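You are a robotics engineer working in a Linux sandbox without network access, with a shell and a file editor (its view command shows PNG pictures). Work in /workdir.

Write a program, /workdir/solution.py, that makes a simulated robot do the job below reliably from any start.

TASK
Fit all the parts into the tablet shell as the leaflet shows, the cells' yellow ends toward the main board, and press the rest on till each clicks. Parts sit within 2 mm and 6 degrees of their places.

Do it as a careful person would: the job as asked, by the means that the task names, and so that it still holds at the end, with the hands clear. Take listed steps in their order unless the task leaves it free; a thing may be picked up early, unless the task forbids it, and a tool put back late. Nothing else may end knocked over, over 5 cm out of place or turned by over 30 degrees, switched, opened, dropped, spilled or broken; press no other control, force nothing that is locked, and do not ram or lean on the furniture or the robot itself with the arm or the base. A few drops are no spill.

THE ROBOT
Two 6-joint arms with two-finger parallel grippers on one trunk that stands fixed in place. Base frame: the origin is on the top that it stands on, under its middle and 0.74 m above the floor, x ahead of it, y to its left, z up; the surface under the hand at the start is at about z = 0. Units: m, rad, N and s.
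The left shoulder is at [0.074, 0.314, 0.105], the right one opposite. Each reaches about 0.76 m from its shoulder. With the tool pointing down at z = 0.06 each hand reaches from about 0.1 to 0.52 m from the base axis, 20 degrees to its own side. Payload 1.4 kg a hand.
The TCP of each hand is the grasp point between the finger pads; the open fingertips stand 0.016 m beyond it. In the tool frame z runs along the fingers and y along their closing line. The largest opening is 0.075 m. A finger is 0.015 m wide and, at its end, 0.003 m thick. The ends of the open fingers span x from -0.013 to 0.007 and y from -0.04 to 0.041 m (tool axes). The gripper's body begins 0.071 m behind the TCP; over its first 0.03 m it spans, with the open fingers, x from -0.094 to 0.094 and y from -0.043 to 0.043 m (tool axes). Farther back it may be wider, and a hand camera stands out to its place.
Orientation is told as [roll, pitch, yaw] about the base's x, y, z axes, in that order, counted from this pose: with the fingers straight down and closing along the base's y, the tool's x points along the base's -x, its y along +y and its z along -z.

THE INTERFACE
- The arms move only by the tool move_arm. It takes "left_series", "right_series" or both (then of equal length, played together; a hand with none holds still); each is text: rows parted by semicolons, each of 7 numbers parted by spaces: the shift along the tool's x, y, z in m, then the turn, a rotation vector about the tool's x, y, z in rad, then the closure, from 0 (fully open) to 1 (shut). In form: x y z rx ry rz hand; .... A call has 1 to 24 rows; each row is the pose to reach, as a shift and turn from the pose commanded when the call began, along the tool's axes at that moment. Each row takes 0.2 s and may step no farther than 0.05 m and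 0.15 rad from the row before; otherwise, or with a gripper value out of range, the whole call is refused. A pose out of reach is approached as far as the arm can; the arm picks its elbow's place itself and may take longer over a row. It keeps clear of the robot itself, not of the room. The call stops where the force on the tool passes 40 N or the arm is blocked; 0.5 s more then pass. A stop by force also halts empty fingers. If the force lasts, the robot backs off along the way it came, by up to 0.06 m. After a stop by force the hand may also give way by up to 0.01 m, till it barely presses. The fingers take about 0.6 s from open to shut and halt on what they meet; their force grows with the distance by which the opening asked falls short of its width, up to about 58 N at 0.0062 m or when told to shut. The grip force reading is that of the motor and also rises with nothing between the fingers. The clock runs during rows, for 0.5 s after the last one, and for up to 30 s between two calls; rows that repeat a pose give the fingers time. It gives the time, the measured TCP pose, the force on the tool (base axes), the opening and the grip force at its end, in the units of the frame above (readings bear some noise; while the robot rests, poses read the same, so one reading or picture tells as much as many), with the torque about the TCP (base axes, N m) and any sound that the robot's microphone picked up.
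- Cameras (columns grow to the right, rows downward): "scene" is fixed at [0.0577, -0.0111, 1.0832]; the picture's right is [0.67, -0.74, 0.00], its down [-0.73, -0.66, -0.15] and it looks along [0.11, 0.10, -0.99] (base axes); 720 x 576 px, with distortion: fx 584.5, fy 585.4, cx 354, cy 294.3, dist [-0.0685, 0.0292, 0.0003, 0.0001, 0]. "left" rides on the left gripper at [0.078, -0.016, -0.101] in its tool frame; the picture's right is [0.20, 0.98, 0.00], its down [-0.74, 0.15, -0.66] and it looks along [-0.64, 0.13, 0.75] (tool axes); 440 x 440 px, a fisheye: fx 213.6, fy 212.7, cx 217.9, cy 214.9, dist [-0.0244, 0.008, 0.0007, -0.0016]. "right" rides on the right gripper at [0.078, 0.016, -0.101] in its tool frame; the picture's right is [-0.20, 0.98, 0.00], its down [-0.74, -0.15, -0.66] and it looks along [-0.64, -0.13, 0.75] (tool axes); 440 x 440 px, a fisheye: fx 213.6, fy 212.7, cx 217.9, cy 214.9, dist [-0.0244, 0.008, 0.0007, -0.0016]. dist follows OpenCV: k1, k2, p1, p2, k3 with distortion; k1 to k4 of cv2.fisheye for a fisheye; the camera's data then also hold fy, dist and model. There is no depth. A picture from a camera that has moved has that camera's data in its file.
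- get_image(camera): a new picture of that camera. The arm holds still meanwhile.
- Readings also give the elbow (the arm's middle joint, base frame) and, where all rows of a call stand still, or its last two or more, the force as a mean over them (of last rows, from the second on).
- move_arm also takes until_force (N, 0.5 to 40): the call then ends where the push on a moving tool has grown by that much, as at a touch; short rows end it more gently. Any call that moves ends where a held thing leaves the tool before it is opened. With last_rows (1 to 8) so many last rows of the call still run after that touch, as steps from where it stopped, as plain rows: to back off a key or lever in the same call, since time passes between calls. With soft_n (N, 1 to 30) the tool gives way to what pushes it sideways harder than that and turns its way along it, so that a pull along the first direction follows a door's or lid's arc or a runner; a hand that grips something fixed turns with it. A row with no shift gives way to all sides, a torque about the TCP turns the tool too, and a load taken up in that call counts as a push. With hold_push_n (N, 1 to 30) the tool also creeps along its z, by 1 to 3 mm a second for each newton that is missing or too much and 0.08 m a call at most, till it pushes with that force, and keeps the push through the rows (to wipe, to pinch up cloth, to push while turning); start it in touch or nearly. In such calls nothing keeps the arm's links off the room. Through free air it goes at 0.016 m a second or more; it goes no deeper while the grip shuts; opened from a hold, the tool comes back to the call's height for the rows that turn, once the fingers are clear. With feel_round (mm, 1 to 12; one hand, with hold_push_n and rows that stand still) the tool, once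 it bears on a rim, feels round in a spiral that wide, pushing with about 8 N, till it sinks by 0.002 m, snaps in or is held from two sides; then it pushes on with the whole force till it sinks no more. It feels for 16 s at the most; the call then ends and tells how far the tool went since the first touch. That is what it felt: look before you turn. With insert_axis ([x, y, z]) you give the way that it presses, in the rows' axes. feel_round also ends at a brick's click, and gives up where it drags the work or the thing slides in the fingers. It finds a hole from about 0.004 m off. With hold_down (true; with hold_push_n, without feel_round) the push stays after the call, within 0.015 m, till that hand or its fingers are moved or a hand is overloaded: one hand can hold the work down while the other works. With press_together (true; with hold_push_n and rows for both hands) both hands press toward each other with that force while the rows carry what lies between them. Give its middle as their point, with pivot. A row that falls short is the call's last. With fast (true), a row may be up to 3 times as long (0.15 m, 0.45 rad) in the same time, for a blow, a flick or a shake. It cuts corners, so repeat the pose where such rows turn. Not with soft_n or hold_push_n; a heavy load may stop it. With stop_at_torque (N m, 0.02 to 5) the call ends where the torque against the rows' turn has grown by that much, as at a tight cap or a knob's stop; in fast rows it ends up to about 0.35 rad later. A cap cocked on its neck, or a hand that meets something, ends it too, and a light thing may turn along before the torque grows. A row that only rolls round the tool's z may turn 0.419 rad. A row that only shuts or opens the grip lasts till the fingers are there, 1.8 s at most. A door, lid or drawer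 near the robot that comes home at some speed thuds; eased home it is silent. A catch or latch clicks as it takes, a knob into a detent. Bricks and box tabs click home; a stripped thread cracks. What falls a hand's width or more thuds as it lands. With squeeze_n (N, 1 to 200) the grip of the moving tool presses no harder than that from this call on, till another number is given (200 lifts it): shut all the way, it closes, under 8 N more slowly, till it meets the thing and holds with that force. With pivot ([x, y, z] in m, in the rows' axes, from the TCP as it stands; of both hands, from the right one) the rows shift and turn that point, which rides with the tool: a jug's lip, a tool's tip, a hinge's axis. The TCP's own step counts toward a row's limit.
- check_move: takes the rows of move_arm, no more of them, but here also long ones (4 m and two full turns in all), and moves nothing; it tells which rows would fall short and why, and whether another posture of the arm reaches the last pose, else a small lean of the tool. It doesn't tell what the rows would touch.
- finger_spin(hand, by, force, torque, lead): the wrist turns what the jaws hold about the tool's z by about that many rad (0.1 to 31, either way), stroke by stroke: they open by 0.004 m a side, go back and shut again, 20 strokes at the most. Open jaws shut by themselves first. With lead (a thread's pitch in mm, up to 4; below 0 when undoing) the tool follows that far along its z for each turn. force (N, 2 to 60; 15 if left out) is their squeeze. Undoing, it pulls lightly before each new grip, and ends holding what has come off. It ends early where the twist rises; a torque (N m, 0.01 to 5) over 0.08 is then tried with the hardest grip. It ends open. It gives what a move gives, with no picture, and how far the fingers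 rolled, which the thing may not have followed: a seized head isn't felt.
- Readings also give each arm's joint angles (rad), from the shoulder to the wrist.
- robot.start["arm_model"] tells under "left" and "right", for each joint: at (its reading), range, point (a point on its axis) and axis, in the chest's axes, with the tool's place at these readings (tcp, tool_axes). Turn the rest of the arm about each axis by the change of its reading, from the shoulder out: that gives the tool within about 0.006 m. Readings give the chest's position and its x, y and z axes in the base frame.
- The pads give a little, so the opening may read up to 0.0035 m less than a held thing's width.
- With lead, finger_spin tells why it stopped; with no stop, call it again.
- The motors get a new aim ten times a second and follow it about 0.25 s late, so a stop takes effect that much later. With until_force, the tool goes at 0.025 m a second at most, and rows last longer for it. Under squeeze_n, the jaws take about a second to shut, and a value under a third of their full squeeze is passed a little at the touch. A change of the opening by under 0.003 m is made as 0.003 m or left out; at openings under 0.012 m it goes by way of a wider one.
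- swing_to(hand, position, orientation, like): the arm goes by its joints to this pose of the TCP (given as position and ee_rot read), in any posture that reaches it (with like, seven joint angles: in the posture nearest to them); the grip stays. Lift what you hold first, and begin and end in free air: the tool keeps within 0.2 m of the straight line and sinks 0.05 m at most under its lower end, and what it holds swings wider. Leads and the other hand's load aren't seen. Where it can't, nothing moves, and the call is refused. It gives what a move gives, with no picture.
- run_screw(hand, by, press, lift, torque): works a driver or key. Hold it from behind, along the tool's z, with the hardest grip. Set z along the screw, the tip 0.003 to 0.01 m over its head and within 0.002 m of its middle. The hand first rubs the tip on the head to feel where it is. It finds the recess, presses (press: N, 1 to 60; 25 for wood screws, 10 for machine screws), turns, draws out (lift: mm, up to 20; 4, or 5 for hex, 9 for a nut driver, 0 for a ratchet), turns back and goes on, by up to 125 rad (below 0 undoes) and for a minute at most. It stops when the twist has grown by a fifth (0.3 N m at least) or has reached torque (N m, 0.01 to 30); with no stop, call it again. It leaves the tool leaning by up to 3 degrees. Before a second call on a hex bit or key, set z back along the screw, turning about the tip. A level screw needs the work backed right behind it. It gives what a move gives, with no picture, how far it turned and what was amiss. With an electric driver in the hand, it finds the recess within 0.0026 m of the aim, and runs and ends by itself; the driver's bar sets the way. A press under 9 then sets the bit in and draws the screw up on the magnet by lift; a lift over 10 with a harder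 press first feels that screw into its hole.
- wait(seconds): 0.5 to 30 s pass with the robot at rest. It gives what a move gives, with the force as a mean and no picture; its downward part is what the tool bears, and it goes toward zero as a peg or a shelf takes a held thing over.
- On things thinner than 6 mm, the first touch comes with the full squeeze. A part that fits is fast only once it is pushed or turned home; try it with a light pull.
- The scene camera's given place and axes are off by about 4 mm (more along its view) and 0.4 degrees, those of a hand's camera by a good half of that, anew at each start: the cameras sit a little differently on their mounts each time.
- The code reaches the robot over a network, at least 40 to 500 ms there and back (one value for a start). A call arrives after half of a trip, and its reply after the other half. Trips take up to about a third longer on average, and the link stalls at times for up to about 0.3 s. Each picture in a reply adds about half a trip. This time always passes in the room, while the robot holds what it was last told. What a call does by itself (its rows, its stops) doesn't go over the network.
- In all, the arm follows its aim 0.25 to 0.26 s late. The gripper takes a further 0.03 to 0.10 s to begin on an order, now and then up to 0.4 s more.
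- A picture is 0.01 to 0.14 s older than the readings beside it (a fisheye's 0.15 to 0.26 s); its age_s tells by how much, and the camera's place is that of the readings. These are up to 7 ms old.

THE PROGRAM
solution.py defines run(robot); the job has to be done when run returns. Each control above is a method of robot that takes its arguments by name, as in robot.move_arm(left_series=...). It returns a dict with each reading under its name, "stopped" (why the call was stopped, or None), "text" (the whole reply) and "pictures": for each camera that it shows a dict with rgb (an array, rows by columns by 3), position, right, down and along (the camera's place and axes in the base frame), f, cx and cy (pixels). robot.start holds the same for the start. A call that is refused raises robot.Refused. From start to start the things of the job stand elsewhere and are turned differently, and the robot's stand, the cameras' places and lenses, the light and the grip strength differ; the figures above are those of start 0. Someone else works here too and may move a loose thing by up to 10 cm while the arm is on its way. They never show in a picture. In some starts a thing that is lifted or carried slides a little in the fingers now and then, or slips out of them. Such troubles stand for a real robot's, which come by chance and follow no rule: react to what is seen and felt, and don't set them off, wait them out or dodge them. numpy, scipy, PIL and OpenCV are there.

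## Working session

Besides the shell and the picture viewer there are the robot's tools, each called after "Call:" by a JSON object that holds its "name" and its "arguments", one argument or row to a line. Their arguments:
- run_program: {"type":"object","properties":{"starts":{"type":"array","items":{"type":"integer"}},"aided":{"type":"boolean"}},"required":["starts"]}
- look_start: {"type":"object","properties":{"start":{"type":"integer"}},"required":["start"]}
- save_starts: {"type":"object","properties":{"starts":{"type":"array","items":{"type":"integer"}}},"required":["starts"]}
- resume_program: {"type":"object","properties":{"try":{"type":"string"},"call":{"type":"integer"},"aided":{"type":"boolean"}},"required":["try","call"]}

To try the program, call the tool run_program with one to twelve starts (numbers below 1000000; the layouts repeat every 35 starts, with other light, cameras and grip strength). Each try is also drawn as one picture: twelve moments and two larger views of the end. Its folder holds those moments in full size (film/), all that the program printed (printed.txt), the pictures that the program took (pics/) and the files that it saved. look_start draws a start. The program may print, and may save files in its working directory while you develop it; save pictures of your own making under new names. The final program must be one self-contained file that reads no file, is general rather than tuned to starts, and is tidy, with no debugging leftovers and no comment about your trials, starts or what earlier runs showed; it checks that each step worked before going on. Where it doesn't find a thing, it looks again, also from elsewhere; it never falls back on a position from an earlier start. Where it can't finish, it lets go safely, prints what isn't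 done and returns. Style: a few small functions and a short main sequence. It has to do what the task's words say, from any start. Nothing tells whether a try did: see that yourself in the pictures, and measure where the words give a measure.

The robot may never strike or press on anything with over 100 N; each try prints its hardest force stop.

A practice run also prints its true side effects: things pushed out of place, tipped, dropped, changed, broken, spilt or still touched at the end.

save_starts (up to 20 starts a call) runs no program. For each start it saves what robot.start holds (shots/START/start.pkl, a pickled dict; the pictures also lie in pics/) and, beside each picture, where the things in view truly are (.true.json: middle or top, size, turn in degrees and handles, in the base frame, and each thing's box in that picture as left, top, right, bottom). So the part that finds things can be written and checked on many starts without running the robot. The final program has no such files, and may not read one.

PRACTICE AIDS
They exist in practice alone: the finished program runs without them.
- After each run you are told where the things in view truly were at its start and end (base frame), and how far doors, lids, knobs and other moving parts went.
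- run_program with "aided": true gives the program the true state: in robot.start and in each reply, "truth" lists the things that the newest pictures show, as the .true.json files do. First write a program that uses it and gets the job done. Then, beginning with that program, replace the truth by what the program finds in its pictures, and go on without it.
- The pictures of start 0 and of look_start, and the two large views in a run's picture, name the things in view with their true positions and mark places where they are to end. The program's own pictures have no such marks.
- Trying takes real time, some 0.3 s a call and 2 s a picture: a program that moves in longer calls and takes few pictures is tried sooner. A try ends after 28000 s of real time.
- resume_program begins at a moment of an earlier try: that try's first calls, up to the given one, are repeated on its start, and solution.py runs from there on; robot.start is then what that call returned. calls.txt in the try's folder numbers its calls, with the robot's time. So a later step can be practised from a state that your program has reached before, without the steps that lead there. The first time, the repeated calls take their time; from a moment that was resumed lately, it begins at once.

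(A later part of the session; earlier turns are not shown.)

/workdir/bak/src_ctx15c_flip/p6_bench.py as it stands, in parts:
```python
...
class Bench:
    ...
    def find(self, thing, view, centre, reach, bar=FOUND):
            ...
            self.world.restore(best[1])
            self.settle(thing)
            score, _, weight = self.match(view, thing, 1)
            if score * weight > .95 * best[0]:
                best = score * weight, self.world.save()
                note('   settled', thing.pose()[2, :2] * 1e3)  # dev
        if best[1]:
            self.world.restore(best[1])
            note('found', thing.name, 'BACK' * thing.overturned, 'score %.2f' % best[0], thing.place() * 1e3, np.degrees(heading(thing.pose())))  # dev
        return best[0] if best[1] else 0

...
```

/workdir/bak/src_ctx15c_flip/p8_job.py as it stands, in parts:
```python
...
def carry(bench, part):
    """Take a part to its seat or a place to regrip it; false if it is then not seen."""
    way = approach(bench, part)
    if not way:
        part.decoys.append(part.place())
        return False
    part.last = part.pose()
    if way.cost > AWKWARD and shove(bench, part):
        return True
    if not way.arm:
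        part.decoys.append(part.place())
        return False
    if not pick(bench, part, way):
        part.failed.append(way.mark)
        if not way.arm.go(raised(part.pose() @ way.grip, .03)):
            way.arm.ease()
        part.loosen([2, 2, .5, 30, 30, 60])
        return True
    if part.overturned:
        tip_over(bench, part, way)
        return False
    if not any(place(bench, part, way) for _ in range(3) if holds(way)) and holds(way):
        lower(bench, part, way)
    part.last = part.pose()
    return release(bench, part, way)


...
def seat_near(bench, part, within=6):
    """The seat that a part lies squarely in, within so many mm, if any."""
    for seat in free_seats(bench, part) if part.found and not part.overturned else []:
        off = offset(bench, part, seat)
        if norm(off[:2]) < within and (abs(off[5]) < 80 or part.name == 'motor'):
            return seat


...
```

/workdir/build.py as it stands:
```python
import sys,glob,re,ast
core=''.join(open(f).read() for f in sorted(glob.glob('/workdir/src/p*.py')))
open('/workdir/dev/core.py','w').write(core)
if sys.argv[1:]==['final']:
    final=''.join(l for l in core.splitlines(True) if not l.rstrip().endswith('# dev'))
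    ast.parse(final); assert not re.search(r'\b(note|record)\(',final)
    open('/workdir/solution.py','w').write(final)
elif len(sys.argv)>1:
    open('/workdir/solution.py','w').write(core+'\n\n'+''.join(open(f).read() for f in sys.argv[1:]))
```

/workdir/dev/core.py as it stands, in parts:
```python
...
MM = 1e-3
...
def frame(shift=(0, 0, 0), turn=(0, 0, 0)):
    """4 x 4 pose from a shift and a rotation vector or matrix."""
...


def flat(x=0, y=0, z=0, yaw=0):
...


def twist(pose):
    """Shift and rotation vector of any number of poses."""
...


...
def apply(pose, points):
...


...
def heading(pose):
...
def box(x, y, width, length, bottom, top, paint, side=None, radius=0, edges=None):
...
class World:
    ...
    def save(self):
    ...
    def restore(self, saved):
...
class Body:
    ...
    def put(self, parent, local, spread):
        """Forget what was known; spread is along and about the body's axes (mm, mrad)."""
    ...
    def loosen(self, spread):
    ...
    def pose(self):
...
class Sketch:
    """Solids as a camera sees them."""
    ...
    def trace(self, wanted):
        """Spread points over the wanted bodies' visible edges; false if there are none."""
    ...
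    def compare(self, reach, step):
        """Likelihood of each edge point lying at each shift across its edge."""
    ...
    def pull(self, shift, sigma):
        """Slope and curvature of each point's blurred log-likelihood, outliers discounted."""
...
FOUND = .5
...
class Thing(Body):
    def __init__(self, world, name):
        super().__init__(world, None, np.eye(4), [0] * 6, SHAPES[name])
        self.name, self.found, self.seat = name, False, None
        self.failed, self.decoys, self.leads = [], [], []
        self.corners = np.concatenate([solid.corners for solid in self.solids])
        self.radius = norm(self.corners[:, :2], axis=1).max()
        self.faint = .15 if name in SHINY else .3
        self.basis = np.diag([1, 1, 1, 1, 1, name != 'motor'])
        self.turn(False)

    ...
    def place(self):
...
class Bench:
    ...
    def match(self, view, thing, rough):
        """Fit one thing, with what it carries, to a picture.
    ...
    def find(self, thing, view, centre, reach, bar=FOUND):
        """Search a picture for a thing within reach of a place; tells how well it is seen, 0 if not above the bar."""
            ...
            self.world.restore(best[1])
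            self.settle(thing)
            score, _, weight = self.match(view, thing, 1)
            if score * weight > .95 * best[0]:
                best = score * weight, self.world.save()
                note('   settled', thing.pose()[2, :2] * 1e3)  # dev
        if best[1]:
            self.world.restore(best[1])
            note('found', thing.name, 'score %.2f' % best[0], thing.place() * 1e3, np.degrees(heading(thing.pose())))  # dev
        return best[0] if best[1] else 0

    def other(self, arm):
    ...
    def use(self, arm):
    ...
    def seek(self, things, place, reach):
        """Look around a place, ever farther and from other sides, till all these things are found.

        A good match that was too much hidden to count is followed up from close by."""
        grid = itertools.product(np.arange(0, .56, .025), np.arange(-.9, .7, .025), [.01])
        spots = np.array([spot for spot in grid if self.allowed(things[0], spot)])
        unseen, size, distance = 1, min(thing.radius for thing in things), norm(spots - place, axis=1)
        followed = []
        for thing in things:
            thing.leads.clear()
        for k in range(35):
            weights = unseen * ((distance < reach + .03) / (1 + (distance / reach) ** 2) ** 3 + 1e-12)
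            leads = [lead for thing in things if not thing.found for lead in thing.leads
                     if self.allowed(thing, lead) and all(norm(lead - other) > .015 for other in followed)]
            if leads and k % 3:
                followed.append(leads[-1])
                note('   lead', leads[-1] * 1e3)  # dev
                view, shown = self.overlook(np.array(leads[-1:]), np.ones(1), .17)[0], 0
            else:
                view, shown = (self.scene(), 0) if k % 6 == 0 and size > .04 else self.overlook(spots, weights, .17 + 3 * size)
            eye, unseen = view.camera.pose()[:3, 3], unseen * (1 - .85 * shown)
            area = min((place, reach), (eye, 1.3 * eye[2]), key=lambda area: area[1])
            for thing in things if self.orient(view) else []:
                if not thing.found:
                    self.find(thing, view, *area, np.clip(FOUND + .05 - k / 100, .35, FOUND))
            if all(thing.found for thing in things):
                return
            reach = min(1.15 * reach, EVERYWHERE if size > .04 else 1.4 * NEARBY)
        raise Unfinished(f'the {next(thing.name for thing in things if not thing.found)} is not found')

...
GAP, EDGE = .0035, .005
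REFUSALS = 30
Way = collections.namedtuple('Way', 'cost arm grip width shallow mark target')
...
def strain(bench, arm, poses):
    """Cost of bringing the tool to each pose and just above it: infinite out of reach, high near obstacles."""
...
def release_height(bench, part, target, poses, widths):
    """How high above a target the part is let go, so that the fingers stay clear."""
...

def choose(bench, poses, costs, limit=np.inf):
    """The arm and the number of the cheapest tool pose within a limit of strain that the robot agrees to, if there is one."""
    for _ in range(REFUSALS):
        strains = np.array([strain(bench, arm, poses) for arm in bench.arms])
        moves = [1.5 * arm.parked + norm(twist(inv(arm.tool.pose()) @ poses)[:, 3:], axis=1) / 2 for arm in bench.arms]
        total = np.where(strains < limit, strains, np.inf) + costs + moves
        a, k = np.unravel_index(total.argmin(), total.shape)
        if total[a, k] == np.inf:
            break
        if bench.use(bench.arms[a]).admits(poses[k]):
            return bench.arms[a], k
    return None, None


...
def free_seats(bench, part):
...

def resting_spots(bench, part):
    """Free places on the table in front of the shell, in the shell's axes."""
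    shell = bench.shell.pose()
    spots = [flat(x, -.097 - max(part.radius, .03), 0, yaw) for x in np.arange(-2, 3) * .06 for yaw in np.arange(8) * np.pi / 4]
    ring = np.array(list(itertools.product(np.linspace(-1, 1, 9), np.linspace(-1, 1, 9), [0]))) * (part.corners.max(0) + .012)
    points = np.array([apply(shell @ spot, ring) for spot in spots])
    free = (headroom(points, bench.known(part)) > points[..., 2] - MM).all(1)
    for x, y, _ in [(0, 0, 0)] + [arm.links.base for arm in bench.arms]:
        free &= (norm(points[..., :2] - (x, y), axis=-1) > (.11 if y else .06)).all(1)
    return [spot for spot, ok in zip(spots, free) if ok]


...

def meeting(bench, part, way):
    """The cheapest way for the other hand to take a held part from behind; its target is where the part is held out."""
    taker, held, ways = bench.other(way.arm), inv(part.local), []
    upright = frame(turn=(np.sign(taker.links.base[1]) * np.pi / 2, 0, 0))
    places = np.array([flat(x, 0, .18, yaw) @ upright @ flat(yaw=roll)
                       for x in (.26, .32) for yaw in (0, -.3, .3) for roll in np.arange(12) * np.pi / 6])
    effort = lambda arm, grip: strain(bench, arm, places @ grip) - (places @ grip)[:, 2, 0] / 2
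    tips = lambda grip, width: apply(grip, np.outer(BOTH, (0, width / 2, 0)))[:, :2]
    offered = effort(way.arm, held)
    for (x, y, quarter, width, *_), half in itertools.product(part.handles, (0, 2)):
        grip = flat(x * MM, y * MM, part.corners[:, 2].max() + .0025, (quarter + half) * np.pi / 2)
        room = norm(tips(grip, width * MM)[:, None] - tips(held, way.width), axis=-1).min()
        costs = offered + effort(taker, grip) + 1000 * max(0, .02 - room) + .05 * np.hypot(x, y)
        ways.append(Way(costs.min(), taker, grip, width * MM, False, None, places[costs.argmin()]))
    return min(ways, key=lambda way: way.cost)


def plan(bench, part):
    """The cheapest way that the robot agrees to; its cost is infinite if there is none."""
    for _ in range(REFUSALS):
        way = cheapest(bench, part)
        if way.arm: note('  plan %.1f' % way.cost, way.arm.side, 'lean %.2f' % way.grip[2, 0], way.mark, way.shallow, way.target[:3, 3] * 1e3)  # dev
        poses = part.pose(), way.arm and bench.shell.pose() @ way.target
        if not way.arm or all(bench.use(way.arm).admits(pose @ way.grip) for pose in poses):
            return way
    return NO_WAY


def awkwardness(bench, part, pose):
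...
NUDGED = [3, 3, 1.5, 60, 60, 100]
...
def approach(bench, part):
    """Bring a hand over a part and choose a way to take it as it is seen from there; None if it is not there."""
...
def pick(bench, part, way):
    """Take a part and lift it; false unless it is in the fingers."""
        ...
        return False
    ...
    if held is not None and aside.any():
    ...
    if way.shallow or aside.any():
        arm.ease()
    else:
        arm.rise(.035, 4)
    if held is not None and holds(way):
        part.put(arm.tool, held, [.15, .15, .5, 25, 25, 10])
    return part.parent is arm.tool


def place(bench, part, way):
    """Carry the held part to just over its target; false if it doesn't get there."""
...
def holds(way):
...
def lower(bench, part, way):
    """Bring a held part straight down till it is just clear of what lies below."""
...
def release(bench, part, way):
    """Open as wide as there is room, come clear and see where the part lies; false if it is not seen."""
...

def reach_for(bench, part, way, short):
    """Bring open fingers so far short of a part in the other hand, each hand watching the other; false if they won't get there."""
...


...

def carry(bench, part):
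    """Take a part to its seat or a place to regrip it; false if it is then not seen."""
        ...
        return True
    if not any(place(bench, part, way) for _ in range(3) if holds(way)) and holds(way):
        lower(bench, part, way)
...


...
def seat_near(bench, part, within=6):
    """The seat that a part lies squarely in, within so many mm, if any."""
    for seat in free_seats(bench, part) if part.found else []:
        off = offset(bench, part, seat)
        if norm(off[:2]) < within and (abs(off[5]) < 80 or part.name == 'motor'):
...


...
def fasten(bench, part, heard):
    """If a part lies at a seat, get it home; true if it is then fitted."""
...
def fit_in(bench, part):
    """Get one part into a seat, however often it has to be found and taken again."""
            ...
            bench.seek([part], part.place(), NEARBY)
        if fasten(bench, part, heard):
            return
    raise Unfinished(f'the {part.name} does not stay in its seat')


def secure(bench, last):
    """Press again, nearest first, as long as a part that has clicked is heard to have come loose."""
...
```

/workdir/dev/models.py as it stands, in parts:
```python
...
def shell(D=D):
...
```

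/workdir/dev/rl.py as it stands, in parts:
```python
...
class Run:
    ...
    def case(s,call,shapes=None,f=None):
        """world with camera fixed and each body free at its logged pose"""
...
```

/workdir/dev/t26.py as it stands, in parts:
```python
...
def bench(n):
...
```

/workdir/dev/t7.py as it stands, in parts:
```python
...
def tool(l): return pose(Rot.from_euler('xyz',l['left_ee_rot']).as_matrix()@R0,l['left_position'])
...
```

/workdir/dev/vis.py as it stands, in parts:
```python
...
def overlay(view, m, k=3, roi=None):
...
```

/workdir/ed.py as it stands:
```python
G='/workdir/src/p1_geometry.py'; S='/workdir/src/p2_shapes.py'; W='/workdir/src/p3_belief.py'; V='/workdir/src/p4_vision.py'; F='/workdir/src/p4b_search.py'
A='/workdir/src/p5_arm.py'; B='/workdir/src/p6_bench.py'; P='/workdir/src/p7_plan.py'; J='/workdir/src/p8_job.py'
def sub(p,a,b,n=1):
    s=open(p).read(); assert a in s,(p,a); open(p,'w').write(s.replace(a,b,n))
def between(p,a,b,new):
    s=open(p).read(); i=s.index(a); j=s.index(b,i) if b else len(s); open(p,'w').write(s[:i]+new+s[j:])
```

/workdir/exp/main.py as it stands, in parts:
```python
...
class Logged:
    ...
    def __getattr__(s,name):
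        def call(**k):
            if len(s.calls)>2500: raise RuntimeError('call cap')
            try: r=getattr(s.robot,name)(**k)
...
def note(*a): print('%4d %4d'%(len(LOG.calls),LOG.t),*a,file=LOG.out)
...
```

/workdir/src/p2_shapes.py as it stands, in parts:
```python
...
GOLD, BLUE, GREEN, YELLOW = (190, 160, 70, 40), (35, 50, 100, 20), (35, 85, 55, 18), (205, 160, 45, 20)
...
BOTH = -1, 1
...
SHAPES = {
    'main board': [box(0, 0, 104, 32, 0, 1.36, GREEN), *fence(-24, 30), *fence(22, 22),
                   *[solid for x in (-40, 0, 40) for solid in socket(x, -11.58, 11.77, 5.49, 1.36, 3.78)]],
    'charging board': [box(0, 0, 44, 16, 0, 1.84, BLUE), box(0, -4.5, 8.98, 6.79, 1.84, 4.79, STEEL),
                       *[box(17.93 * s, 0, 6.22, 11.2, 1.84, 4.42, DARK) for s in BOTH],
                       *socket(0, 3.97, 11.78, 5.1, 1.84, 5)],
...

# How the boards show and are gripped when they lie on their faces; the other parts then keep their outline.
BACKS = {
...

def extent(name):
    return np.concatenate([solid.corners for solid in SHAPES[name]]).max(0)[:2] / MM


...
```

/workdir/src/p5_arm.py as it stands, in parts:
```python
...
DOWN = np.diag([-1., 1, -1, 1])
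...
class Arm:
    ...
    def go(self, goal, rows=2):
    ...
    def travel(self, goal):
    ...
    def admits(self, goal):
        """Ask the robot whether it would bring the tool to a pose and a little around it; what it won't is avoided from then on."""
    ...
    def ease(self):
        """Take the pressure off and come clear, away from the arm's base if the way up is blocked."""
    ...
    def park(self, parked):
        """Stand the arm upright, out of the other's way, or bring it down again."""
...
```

View /workdir/v/a.png

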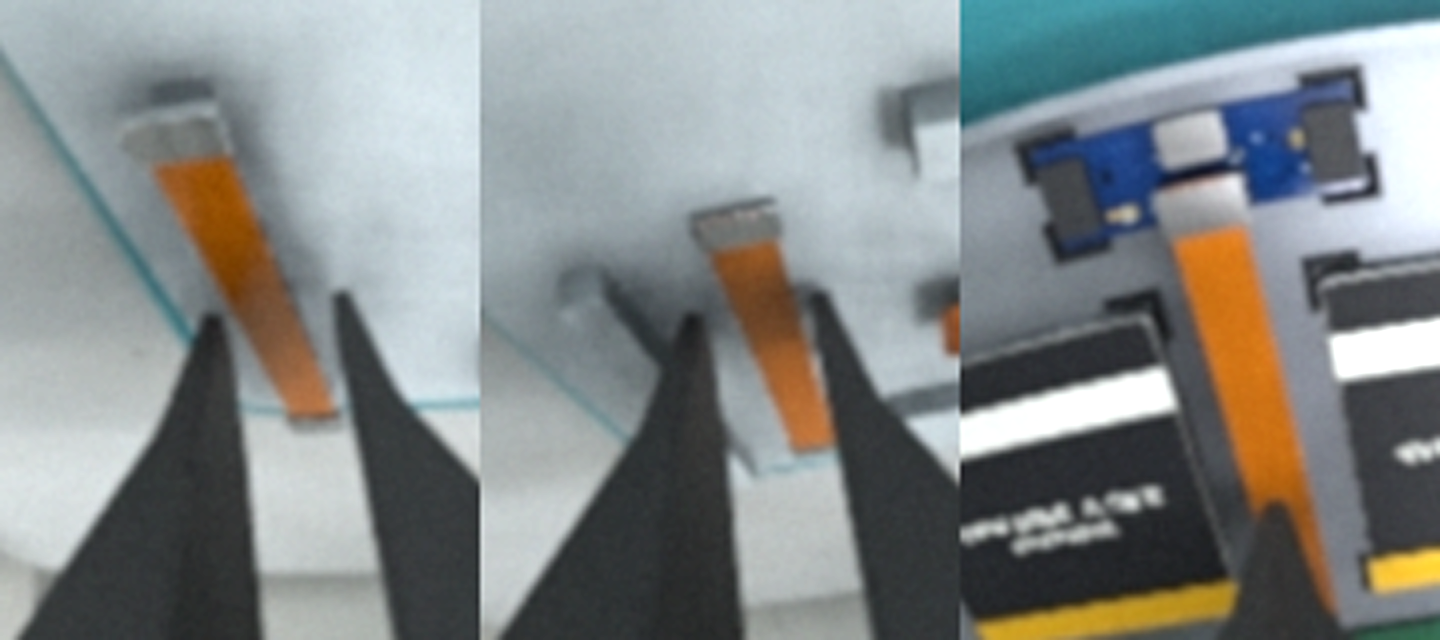

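```bash
cd /workdir && cat > /tmp/e2.py <<'EOF'
from ed import *
between(S,'# How the boards show and are','''

def extent(name):''','''# On their faces the boards show a plain back, and are gripped by it; the flat parts then look much as ever.
BACKS = {
    'main board': ([box(0, 0, 104, 32, 2.2, 3.6, GREEN)], [(x, 0, 0, 32, 3.6, -9) for x in (0, -21, 21)]),
    'charging board': ([box(0, 0, 44, 16, 3.1, 4.9, BLUE)], [(0, 0, 0, 16, 4.9, -9), (0, 0, 1, 44, 4.9, -9)]),
}
FLAT = 'speaker', 'long can', 'short can', 'long ribbon', 'short ribbon', 'spreader'
''')
sub(B,"self.name, self.found, self.seat = name, False, None","self.name, self.found, self.lifted, self.seat, self.presses = name, False, False, None, 0")
sub(B,'''                if not thing.found:
                    self.find(thing, view, *area, np.clip(FOUND + .05 - k / 100, .35, FOUND))
''','''                for overturned in (False, True)[:1 + (k > 1 and thing.lifted and thing.name in BACKS)]:
                    if not thing.found:
                        thing.turn(overturned)
                        self.find(thing, view, *area, np.clip(FOUND + .05 - k / 100, .35, FOUND) + .2 * overturned)
''')
sub(B,"note('found', thing.name, 'score","note('found', thing.name, 'BACK' * thing.overturned, 'score")
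sub(P,'''def choose(bench, poses, costs, limit=np.inf):
    """The arm and the number of the cheapest tool pose within a limit of strain that the robot agrees to, if there is one."""
    for _ in range(REFUSALS):
        strains = np.array([strain(bench, arm, poses) for arm in bench.arms])
        moves = [1.5 * arm.parked + norm(twist(inv(arm.tool.pose()) @ poses)[:, 3:], axis=1) / 2 for arm in bench.arms]
''','''def choose(bench, poses, costs, limit=np.inf, only=None):
    """The arm and the number of the cheapest tool pose within a limit of strain that the robot agrees to, if there is one."""
    arms = [only] if only else bench.arms
    for _ in range(REFUSALS):
        strains = np.array([strain(bench, arm, poses) for arm in arms])
        moves = [1.5 * arm.parked + norm(twist(inv(arm.tool.pose()) @ poses)[:, 3:], axis=1) / 2 for arm in arms]
''')
sub(P,'''        if bench.use(bench.arms[a]).admits(poses[k]):
            return bench.arms[a], k''','''        if bench.use(arms[a]).admits(poses[k]):
            return arms[a], k''')
sub(P,'''def resting_spots(bench, part):''','''def resting_spots(bench, part, columns=2, rows=1):''')
sub(P,'''    spots = [flat(x, -.097 - max(part.radius, .03), 0, yaw) for x in np.arange(-2, 3) * .06 for yaw in np.arange(8) * np.pi / 4]
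''','''    places = itertools.product(np.arange(-columns, columns + 1) * .06, .097 + np.arange(rows) * .04, np.arange(8) * np.pi / 4)
    spots = [flat(x, -y - max(part.radius, .03), 0, yaw) for x, y, yaw in places]
''')
between(P,'def meeting(','def plan(','''def meeting(bench, part, way):
    """The cheapest way for the other hand to take a part that is held from behind; its target is where the part is held out."""
    taker, held, ways = bench.other(way.arm), inv(part.local), []
    upright, seats = frame(turn=(np.sign(way.arm.links.base[1]) * np.pi / 2, 0, 0)), bench.shell.pose() @ free_seats(bench, part)
    places = np.array([flat(x, 0, .18, yaw) @ upright @ flat(yaw=roll)
                       for x in (.26, .32) for yaw in (0, -.3, .3) for roll in np.arange(12) * np.pi / 6])
    effort = lambda arm, grip: strain(bench, arm, places @ grip) - (places @ grip)[:, 2, 0] / 2
    tips = lambda grip, width: apply(grip, np.outer(BOTH, (0, width / 2, 0)))[:, :2]
    offered = effort(way.arm, held)
    for (x, y, quarter, width, *_), half in itertools.product(part.handles, (0, 2)):
        grip = flat(x * MM, y * MM, -.003, (quarter + half) * np.pi / 2) @ DOWN
        room = norm(tips(grip, width * MM)[:, None] - tips(held, way.width), axis=-1).min()
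        costs = offered + effort(taker, grip) + 2000 * max(0, .017 - room) + .05 * np.hypot(x, y)
        onward = min(4, strain(bench, taker, seats @ grip).min())
        ways.append(Way(costs.min() + onward, taker, grip, width * MM, False, None, places[costs.argmin()]))
    return min(ways, key=lambda way: way.cost)


def unloading(bench, part, way):
    """The way on for a part that a hand has taken over: to a seat, or else to the table near the shell."""
    seats, spots = free_seats(bench, part), resting_spots(bench, part, 6, 3)
    costs = [500 * release_height(bench, part, bench.shell.pose() @ seat, way.grip, way.width) for seat in seats]
    costs += [10 + 20 * norm(spot[:2, 3]) + abs(heading(spot)) for spot in spots]
    _, k = choose(bench, bench.shell.pose() @ (seats + spots) @ way.grip, costs, only=way.arm)
    return way._replace(target=(seats + spots)[k or 0])


''')
between(J,'def reach_for(','def carry(','''def sight(bench, part, way):
    """Find the front of a part that the other hand holds out, either way round; gives the way to take it, None if it isn't seen."""
    view, before, fits = way.arm.view(), bench.world.save(), []
    for turn in [np.eye(4), flat(yaw=np.pi * (part.name in BACKS))] * 3:
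        bench.world.restore(before)
        part.put(part.parent, part.local @ turn, [6, 6, 6, 60, 60, 60])
        fits.append((bench.match(view, part, 2)[0], turn, bench.world.save()))
    score, turn, best = max(fits, key=lambda found: found[0])
    bench.world.restore(best)
    return way._replace(grip=turn @ way.grip) if score > part.faint else None


def take_over(bench, part, way, depth):
    """Reach in steps for a part in the other hand, so much deeper than it seems to need, and shut; false unless it is then held."""
    arm = way.arm
    for short in .03, .015, .005, -depth:
        goal = lambda: part.pose() @ way.grip @ flat(z=-short)
        for attempt in range(5):
            arm.go(goal())
            part.loosen([.3, .3, .3, 5, 5, 5])
            seen = bench.match(arm.view(), part, 1)[0]
            miss = twist(inv(goal()) @ arm.tool.pose()) / MM
            note('   meet', short, miss, '%.2f' % seen)  # dev
            if seen > part.faint / 2 and (abs(miss) < np.array([1.5, 1, 1, 40, 40, 40]) * (1 + attempt / 4 + 40 * short)).all():
                break
        else:
            return False
    arm.grip(0)
    note('   took', arm.width, way.width, arm.force)  # dev
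    return abs(arm.width - way.width) < .003


def hand_over(bench, part, way):
    """Pass a part that is held by its back to the other hand, which so has it face up; gives the way on of the hand that has it."""
    giver, held, back = way.arm, part.local, frame((0, 0, part.corners[:, 2].max()), (0, np.pi, 0))
    part.put(giver.tool, held @ back, NUDGED)
    taking = meeting(bench, part, way)
    note('   meeting', taking.cost, twist(taking.target), twist(taking.grip) * 1e3)  # dev
    part.turn(False)
    giver.travel(giver.folded)
    taking.arm.park(False)
    for depth in 0, .002, .004:
        taking.arm.opening = taking.width + 2 * GAP + .002
        taking.arm.travel(taking.target @ taking.grip @ flat(z=-.05))
        part.put(giver.tool, held @ back, NUDGED)
        giver.travel(taking.target @ inv(part.local))
        seen = holds(way) and sight(bench, part, taking)
        if seen and take_over(bench, part, seen, depth):
            giver.grip(way.width + 2 * GAP)
            part.put(seen.arm.tool, inv(seen.grip), [1.5, 1.5, 1.5, 50, 50, 40])
            way = seen
            break
        taking.arm.grip(taking.width + 2 * GAP + .002)
    else:
        part.turn(part.name in BACKS)
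        part.put(giver.tool, held, [1, 1, 1, 40, 40, 20])
    empty = bench.other(way.arm)
    empty.go(empty.tool.pose() @ flat(z=-.06))
    bench.use(way.arm).travel(way.arm.folded)
    return way if way.arm is giver else unloading(bench, part, way)


''')
sub(J,'''        part.put(arm.tool, held, [.15, .15, .5, 25, 25, 10])
''','''        part.put(arm.tool, held, [.15, .15, .5, 25, 25, 10])
        part.lifted = True
''')
sub(J,'''    if not any(place(bench, part, way) for _''','''    if part.overturned:
        way = hand_over(bench, part, way)
    if not any(place(bench, part, way) for _''')
sub(J,"if part.found else []:\n        off","if part.found and not part.overturned else []:\n        off")
sub(J,'''    arm.ease()
    if 'snap' not in bench.sounds[heard:]:
''','''    arm.ease()
    if 'snap' not in bench.sounds[heard:]:
        part.presses += 1
''')
sub(J,'''        if fasten(bench, part, heard):
            return
''','''        if fasten(bench, part, heard):
            return
        if part.presses > 5 and part.name in FLAT:
            note('   OVERTURNED', part.presses)  # dev
            part.overturned, part.presses = True, 0
''')
EOF
PYTHONPATH=. python3 /tmp/e2.py && cat > exp/hand.py <<'EOF'
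UNLOADING=unloading
def upset(bench,part):
    """turn a face-up part over by the same hand-over and lay it on the table"""
    global unloading
    def unloading(bench,part,way):
        spots=resting_spots(bench,part,6,3)
        _,k=choose(bench,bench.shell.pose()@spots@way.grip,[20*norm(s[:2,3])+abs(heading(s)) for s in spots],only=way.arm)
        return way._replace(target=spots[k])
    front=SHAPES[part.name]
    back=BACKS[part.name][0] if part.name in BACKS else front[:1] if part.name=='speaker' else front
    try:
        for k in range(4):
            note('PART',part.name,90+k)
            way=approach(bench,part)
            if not way or not way.arm: return
            if pick(bench,part,way): break
            part.failed.append(way.mark); way.arm.ease(); part.loosen([2,2,.5,30,30,60])
        else: return
        if part.name in BACKS: part.handles=BACKS[part.name][1]
        SHAPES[part.name]=back
        new=hand_over(bench,part,way)
        note('UPSET',new.arm is not way.arm)
        if new.arm is way.arm: SHAPES[part.name]=front; part.turn(False)
        if not any(place(bench, part, new) for _ in range(3) if holds(new)) and holds(new): lower(bench,part,new)
        part.last=part.pose(); release(bench,part,new)
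        part.found=False; part.put(None,part.last,NUDGED)
    finally: unloading=UNLOADING; part.failed=[]; SHAPES[part.name]=front; part.turn(False)
def assemble(bench):
    names=TODO
    for name in names:
        part=[p for p in bench.parts if p.name==name.strip('*') and p.seat is None][0]
        if name.endswith('*'): upset(bench,part)
        try: fit_in(bench,part)
        except Unfinished as t: note('FAIL',t); print('FAIL',t); part.found=False
TODO=['main board*','charging board*','speaker*','long ribbon*']
EOF
sed -i 's/len(s.calls)>2500/len(s.calls)>CAP_CALLS/; 2a CAP_CALLS=2500' exp/main.py && echo 'CAP_CALLS=1300' >> exp/hand.py && python3 build.py exp/main.py exp/hand.py
```

```text
(no output)
```

Call:
{"name": "run_program", "arguments": {
  "starts": [423,425],
  "aided": true
}}

```text
start 423: the program ran to its end; ended at 840 s after 621 calls; force stops 0; side effects: none; picture: runs/063_start423/film.png
truly, at the start (base frame, m): battery cell middle [0.507, 0.432, 0.002], turned 119.0 degrees; battery cell middle [0.098, 0.112, 0.002], turned 153.0 degrees; main board middle [0.431, 0.08, 0.005], turned -51.0 degrees; short ribbon middle [0.212, -0.185, 0.013], turned -94.0 degrees; short ribbon middle [0.209, -0.229, 0.013], turned -94.0 degrees; speaker box middle [0.282, 0.421, 0.015], turned -95.0 degrees; speaker box middle [0.278, 0.377, 0.015], turned -95.0 degrees; speaker box middle [0.275, 0.333, 0.015], turned -95.0 degrees; speaker box middle [0.271, 0.289, 0.015], turned -95.0 degrees; large camera middle [0.207, 0.361, 0.015], turned -95.0 degrees; small camera middle [0.203, 0.311, 0.015], turned -95.0 degrees; vibration motor middle [0.211, 0.411, 0.014], turned -95.0 degrees; charging board middle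 [0.216, -0.12, 0.014], turned 86.0 degrees; long ribbon middle [0.343, -0.242, 0.013], turned -94.0 degrees; long shield can middle [0.28, -0.177, 0.013], turned -94.0 degrees; short shield can middle [0.284, -0.117, 0.013], turned -94.0 degrees
truly, at the end (base frame, m): battery cell middle [0.507, 0.432, 0.002], turned 119.0 degrees; battery cell middle [0.098, 0.112, 0.002], turned 153.0 degrees; main board middle [0.363, 0.09, 0.021], turned -90.0 degrees; short ribbon middle [0.212, -0.185, 0.013], turned -94.0 degrees; short ribbon middle [0.209, -0.229, 0.013], turned -94.0 degrees; speaker box middle [0.267, 0.189, 0.021], turned -90.0 degrees; speaker box middle [0.278, 0.377, 0.015], turned -95.0 degrees; speaker box middle [0.275, 0.333, 0.015], turned -95.0 degrees; speaker box middle [0.271, 0.289, 0.015], turned -95.0 degrees; large camera middle [0.207, 0.361, 0.015], turned -95.0 degrees; small camera middle [0.203, 0.311, 0.015], turned -95.0 degrees; charging board middle [0.248, 0.09, 0.02], turned -90.0 degrees; long ribbon middle [0.302, 0.09, 0.024], turned -89.0 degrees; long shield can middle [0.28, -0.177, 0.013], turned -94.0 degrees; short shield can middle [0.284, -0.117, 0.013], turned -94.0 degrees; copper heat spreader middle [0.332, -0.15, 0.013], turned -94.0 degrees

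start 425: the program ran to its end; ended at 1629 s after 1034 calls; force stops 0; side effects: none; picture: runs/063_start425/film.png
truly, at the start (base frame, m): battery cell middle [0.384, -0.037, 0.005], turned -31.0 degrees; battery cell middle [0.483, -0.129, 0.002], turned -32.0 degrees; main board middle [0.136, -0.611, 0.002], turned 101.0 degrees; short ribbon middle [0.275, -0.703, 0.013], turned -88.0 degrees; short ribbon middle [0.276, -0.747, 0.013], turned -88.0 degrees; speaker box middle [0.26, -0.044, 0.015], turned -107.0 degrees; speaker box middle [0.246, -0.086, 0.015], turned -107.0 degrees; speaker box middle [0.233, -0.128, 0.015], turned -107.0 degrees; speaker box middle [0.22, -0.17, 0.015], turned -107.0 degrees; large camera middle [0.173, -0.086, 0.015], turned -107.0 degrees; small camera middle [0.158, -0.134, 0.015], turned -107.0 degrees; vibration motor middle [0.188, -0.038, 0.014], turned -107.0 degrees; charging board middle [0.273, -0.637, 0.014], turned 92.0 degrees; long ribbon middle [0.411, -0.746, 0.013], turned -88.0 degrees; long shield can middle [0.342, -0.687, 0.013], turned -88.0 degrees; short shield can middle [0.34, -0.627, 0.013], turned -88.0 degrees
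truly, at the end (base frame, m): 
FAIL the long ribbon is not found
```

```bash
cd /workdir; for s in 423 425; do python3 lg.py 63 $s | grep 'PART\|meeting\|took\|UPSET\|OVERT\|DONE\|found\|FAIL\|END\|drop\| ! \|Error\|late' | grep -v 'check_move' | cut -c1-170 | head -75; echo; done
```

```text
5 found shell score 0.9 [304.9 88.1 0.0] -89.79122978942517
7 found left tray score 0.8 [284.0 352.3 -0.0] -94.41909765376745
7 found right tray score 0.8 [288.9 -175.9 -0.0] -93.26346543763793
7 found cell score 0.8 [91.6 108.5 0.0] 153.47536087556614
7 found main board score 0.8 [426.0 78.2 0.1] -50.343221900985306
12 found cell score 0.7 [505.4 431.7 -1.4] 117.89542283406365
12 PART main board 90
32 meeting 5.0 [0.2 0. 0.1 0. -2.2 2.2] [-21. 0. -3. 0. 3141.5 0.]
56 UPSET False
68 drop [-0.3 -0.2 2.3 -1.8 -3.0 1.8]
71 PART main board 0
75 found main board score 0.9 [361. 87.6 20.0] -89.70472794596085
91 DONE main board [-0.0 -0.0 0.0 -1.3 -1.1 1.2]
91 PART charging board 90
109 meeting 0.9 [0.2 0. 0.1 1.2 1.2 -1.2] [0. 0. -3. 2221.4 -2221.4 -0.]
132 UPSET False
138 drop [-0.0 -0.0 2.8 13.4 -2.4 -0.8]
141 PART charging board 0
144 found charging board score 0.6 [247.7 87.2 18.5] -89.37372156764602
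163 DONE charging board [-0.0 0.0 0.0 0. 0.1 -2.0]
163 PART speaker 90
175 meeting 0.4 [0.2 0. 0.1 1.2 1.2 -1.2] [0. 0. -3. 3141.5 -0. 0.]
196 UPSET False
204 drop [-0.2 0.4 3.1 2.4 4.8 0.0]
207 PART speaker 0
225 found speaker score 0.5 [267.8 187.3 17.9] -90.65782997896702
239 DONE speaker [0.0 0.2 0.0 -0.4 0.0 -1.6]
239 PART long ribbon 90
246 found right tray score 0.6 [251.7 -169.4 -0.0] -85.53073097289607
258 meeting 0.0 [0.2 0. 0.1 -1.2 -1.2 -1.2] [0. 0. -3. 2221.4 -2221.4 -0.]
282 took 0.0 0.0 27.4
290 UPSET True
292 found right tray score 0.5 [295.0 -174.2 0.] -93.55495323005857
296 drop [-0.4 0.1 3.7 7.2 -5.1 -0.3]
299 PART long ribbon 0
303 found long ribbon score 0.8 [166.0 27.5 0.0] -89.45666173776347
303 PART long ribbon 1
334 drop [0.1 -0.3 2.8 1.2 -0.3 0.5]
455 OVERTURNED 6
455 PART long ribbon 2
470 meeting 1.8 [0.3 0. 0.1 1.2 -1.2 1.2] [0. -22. -3. 2221.4 2221.4 0.]
496 took 0.0 0.0 22.8
509 found shell score 0.9 [289.1 82.7 0.4] -81.61624483651755
604 drop [2.5 0.6 3.7 12.9 -14.5 -49.8]
618 DONE long ribbon [-0.0 -0.2 0.0 0.0 -0.1 13.1]
621 END cpu 105.508942184

5 found shell score 0.6 [308.1 -401.7 -0.0] -90.32283098697545
7 found left tray score 0.9 [250.4 -103.1 -0.0] -107.87693029086468
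7 found cell score 0.8 [477.7 -121.3 -0.0] -32.20662863891494
7 found cell score 0.7 [380.8 -29.7 2.4] -31.75717693198839
7 found main board score 0.8 [127.5 -599.8 -0.0] 101.4127219074454
12 found right tray score 0.6 [346.0 -672.2 -0.1] -88.51618291591303
12 PART main board 90
29 meeting 5.0 [0.2 0. 0.1 -1.5 -0. -0.] [-21. 0. -3. 0. 3141.5 0.]
49 took 0.0 0.0 15.5
56 UPSET True
62 drop [0.5 -0.3 3.5 -2.9 -6.1 -3.4]
65 PART main board 0
72 found main board BACK score 0.9 [79.7 -101.3 -0.8] -90.79091947123332
72 PART main board 1
94 meeting 3.9 [0.2 0. 0.1 -1.5 -0. -0.] [0. 0. -3. 0. 3141.5 0.]
110 took 0.0 0.0 14.6
125 drop [2.5 -0.3 4.7 1.5 -7.7 2.9]
128 PART main board 2
152 drop [-0.0 -0.4 2.6 -2.1 3.5 -2.7]
168 DONE main board [0.0 0.0 -0.0 -0.8 -0.4 -0.4]
168 PART charging board 90
186 meeting 5.2 [0.2 0. 0.1 -1.4 1.0 1.4] [0. 0. -3. 2221.4 2221.4 0.]
207 took 0.0 0.0 14.1
215 UPSET True
221 drop [-0.2 -0.6 3.9 -1.0 9.1 1.2]
224 PART charging board 0
236 found charging board BACK score 0.9 [100.9 -38.0 -0.2] 62.54243176516517
236 PART charging board 1
263 meeting 4.4 [0.2 0. 0.1 -1.2 1.2 1.2] [0. 0. -3. 2221.4 2221.4 0.]
281 took 0.0 0.0 14.4
294 drop [-0.5 0.8 6.3 -8.0 2.4 -4.4]
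297 PART charging board 2
325 drop [0.0 -0.2 2.5 11.0 7.1 2.]
339 DONE charging board [0.0 0.0 0.0 -0.1 -0.2 2.1]
339 PART speaker 90
351 meeting 4.4 [0.2 0. 0.1 -1.2 -1.2 -1.2] [0. 0. -3. 0. 3141.5 0.]
370 took 0.0 0.0 15.2
378 UPSET True
384 drop [-0.5 -0.1 4.8 5.5 -3. 4.7]
387 PART speaker 0
390 found speaker score 0.8 [105.7 -48.6 -0.9] -45.39598367118478
390 PART speaker 1
413 drop [0.3 -0.2 2.5 -4.0 -4.2 1.5]
532 OVERTURNED 6
532 PART speaker 2
544 meeting 4.4 [0.2 0. 0.1 -1.2 -1.2 -1.2] [0. 0. -3. 0. 3141.5 0.]
559 took 0.0 0.0 15.5
573 drop [0.0 -0.4 6.9 -0.8 -6.6 -4.2]
576 PART speaker 3
605 drop [-0.2 0.2 4.0 5.5 3.2 -1.8]
620 DONE speaker [0.1 0.2 0.0 -0.4 -0.0 2.8]
620 PART long ribbon 90
634 ! move_arm ['stopped in row 4 (right hand): the held thing left the tool; the commanded pose is now the measured one']
636 ! move_arm ["right hand out of reach, approached as far as the arm can: row 3 (row 3: the arm can't take that pose from this posture; short by 0.0 m and 0.0 rad)"]
638 ! move_arm ["right hand out of reach, approached as far as the arm can: row 1 (row 1: the arm can't take that pose from this posture; short by 0.0 m and 0.0 rad)"]
639 ! move_arm ["right hand out of reach, approached as far as the arm can: row 1 (row 1: the arm can't take that pose from this posture; short by 0.0 m and 0.0 rad)"]
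640 ! move_arm ["right hand out of reach, approached as far as the arm can: row 1 (row 1: the arm can't take that pose from this posture; short by 0.0 m and 0.0 rad)"]
641 ! move_arm ["right hand out of reach, approached as far as the arm can: row 1 (row 1: the arm can't take that pose from this posture; short by 0.0 m and 0.0 rad)"]
642 ! move_arm ["right hand out of reach, approached as far as the arm can: row 1 (row 1: the arm can't take that pose from this posture; short by 0.0 m and 0.0 rad)"]
643 ! move_arm ["right hand out of reach, approached as far as the arm can: row 1 (row 1: the arm can't take that pose from this posture; short by 0.0 m and 0.0 rad)"]
644 ! move_arm ["right hand out of reach, approached as far as the arm can: row 1 (row 1: the arm can't take that pose from this posture; short by 0.0 m and 0.0 rad)"]
645 ! move_arm ["right hand out of reach, approached as far as the arm can: row 1 (row 1: the arm can't take that pose from this posture; short by 0.0 m and 0.0 rad)"]
646 PART long ribbon 91
650 found long ribbon score 0.5 [404.2 -781.3 0.1] -88.52671209515314
673 meeting 4.0 [0.2 0. 0.1 -0.9 -1.3 -0.9] [0. 0. -3. 2221.4 -2221.4 -0.]
698 took 0.0 0.0 29.4
705 UPSET True
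715 drop [1.8 -0.3 3.5 -1.1 -0.4 -3.5]
718 PART long ribbon 0
719 found long ribbon score 0.8 [78.5 -108.5 0.0] 179.22622195126414
719 PART long ribbon 1
720 found long ribbon score 0.8 [78.5 -108.5 0.0] 179.26995808634882
720 PART long ribbon 2
724 found long ribbon score 0.9 [78.3 -107.9 0.9] 179.3212302638613
724 PART long ribbon 3
```

```bash
cd /workdir && python3 lg.py 63 423 32 56 v | cut -c1-170; python3 lg.py 63 423 109 132 v | cut -c1-170;  python3 lg.py 63 423 175 196 v | cut -c1-170; echo; python3 lg.py 63 423 470 530 v | cut -c1-190; python3 lg.py 63 425 718 730 | cut -c1-170; grep -c . runs/063_start425/log.txt; tail -2 runs/063_start425/log.txt
```

```text
32 meeting 5.0 [0.2 0. 0.1 0. -2.2 2.2] [-21. 0. -3. 0. 3141.5 0.]
56 UPSET False  6*.01|mabo .59*.01|mabo .62*.01|mabo .62*.01|mabo .62*.01|mabo .51*.01
109 meeting 0.9 [0.2 0. 0.1 1.2 1.2 -1.2] [0. 0. -3. 2221.4 -2221.4 -0.]
132 UPSET False  2*.00|chbo .55*.00|chbo .55*.00|chbo .59*.00|chbo .52*.00|chbo .48*.00
175 meeting 0.4 [0.2 0. 0.1 1.2 1.2 -1.2] [0. 0. -3. 3141.5 -0. 0.]
196 UPSET False  *.43|sp .62*.35|sp .51*.35|sp .41*.46|sp .49*.40|sp .46*.40|sp .57*.35

470 meeting 1.8 [0.3 0. 0.1 1.2 -1.2 1.2] [0. -22. -3. 2221.4 2221.4 0.]
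479 meet 0.0 [1.9 -6.1 3.8 -3.8 -24.3 5.2] 0.72  2*.95|lori .82*.95|lori .82*.95|lori .84*.95|lori .82*.95|lori .85*.84
481 meet 0.0 [0.6 -0.6 3.3 13.4 4.7 4.2] 0.60  |lori .72*.84
483 meet 0.0 [1.0 2.9 0.5 4.5 1.8 -13.4] 0.68  |lori .80*.86
485 meet 0.0 [0.0 0.1 0.8 0.1 5.5 -3.1] 0.58  |lori .69*.83
487 meet 0.0 [-0.3 -2.4 -2.5 4.5 -3.9 3.2] 0.52  |lori .72*.72
489 meet 0.0 [0.0 0.2 -0.1 17.0 3.8 -2.7] 0.57  |lori .72*.79
491 meet 0.0 [0.6 1.1 0.0 -9.1 0.0 -2.5] 0.46  |lori .72*.63
493 meet 0 [0.3 -1.0 -0.0 2.5 6.6 7.6] 0.38  |lori .77*.49
495 meet 0 [0.8 1.2 -0.1 -3.1 0.0 -16.7] 0.32  |lori .69*.47
496 took 0.0 0.0 22.8
509 found shell score 0.9 [289.1 82.7 0.4] -81.61624483651755  9|sh .96*1.00|sh .20*.66|sh .96*1.00|sh .23*.46|sh .96*1.00|sh .22*.46
509 moved shell
509 in hand [0.2 -0.36 -0.17 3.93 -0.05 -5.11] release 0.0033 0.68  |T.97|lori .79*.87*.92
511 miss [1.7 1.9 -0.1 11.2 -29.2 -43.2] 0.69  |T.97|lori .79*.88*.98
513 miss [0.5 -0.2 -0.6 8.0 -12.0 -40.6] 0.73  |T.97|lori .82*.89*.97
515 miss [0.2 -0.3 0.3 8.0 -16.6 -38.8] 0.76  |T.97|lori .84*.90*.99
517 miss [0.3 0.0 0.3 9.9 -13. -43.9] 0.68  |T.98|lori .79*.87*.99
519 miss [0.3 -0.0 0.1 8.6 -14.0 -40.6] 0.75  |T.98|lori .82*.91*.95
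521 miss [0.5 -0.1 1.0 11.6 -8.3 -37.4] 0.78  |T.98|lori .86*.91*.95
523 miss [0.2 0.0 -1.5 17.5 -7.1 -41.1] 0.73  |T.98|lori .84*.87*.97
525 miss [-0. -0.0 2.0 10.6 -7.6 -41.0] 0.70  |T.98|lori .82*.86*.93
527 miss [0.6 1.2 2.7 20.5 -4.3 -41.5] 0.70  |T.97|lori .82*.86*.94
529 miss [0.0 0.2 1.2 14.4 -4.4 -35.5] 0.69  |T.98|lori .80*.86*.94
718 PART long ribbon 0
719 settled [-1.4 1.9]
719 found long ribbon score 0.8 [78.5 -108.5 0.0] 179.22622195126414
719 lies [-300.2 -220.0 -22.8 4.0 2.0 -1574.8]
719 PART long ribbon 1
720 settled [-2.3 1.6]
720 found long ribbon score 0.8 [78.5 -108.5 0.0] 179.26995808634882
720 lies [-300.2 -220.0 -22.8 4.4 2.9 -1574.0]
720 PART long ribbon 2
721 lead [78.4 -108.3 0.1]
724 settled [-6.1 22.5]
724 found long ribbon score 0.9 [78.3 -107.9 0.9] 179.3212302638613
724 lies [-300.7 -220.2 -21.9 23.7 -10.5 -1573.0]
724 PART long ribbon 3
725 lead [78.5 -108.3 0.3]
1698
1032 1622 FAIL the long ribbon is not found
1034 1629 END cpu 315.599139934
```

```bash
cd /workdir && cat > dev/t162.py <<'EOF'
import sys
from rl import *
r=Run(int(sys.argv[1]),sys.argv[2]); calls=list(map(int,sys.argv[3].split(',')))
tiles=[]
for call in calls:
    while call not in r.by: call+=1
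    w,v,B,name=r.case(call)
    want=[b for b in B if b.name==name and b.was=='tool'] or B[:1]
    sk=Sketch(v,B); sk.trace(want); sk.compare(2,.25); sk.pull(np.zeros(len(sk.points)),.5)
    im=overlay(sk,2,(130,60,310,260),v,1.3).copy(); cv2.putText(im,str(call),(5,20),0,.7,(255,255,0),2); tiles.append(im)
W=int(sys.argv[4]) if len(sys.argv)>4 else 2
while len(tiles)%W: tiles.append(tiles[0]*0)
cv2.imwrite('/workdir/v/a.png',np.vstack([np.hstack(tiles[i:i+W]) for i in range(0,len(tiles),W)])[...,::-1])
EOF
python3 dev/t162.py 63 423 37,114,180,494 4 && cp v/a.png v/b.png && python3 dev/t162.py 63 425 108,279,549,557 4 && python3 -c "
import cv2,numpy as np
cv2.imwrite('/workdir/v/a.png',np.vstack([cv2.imread('/workdir/v/b.png'),cv2.imread('/workdir/v/a.png')]))"
```

```text
(no output)
```

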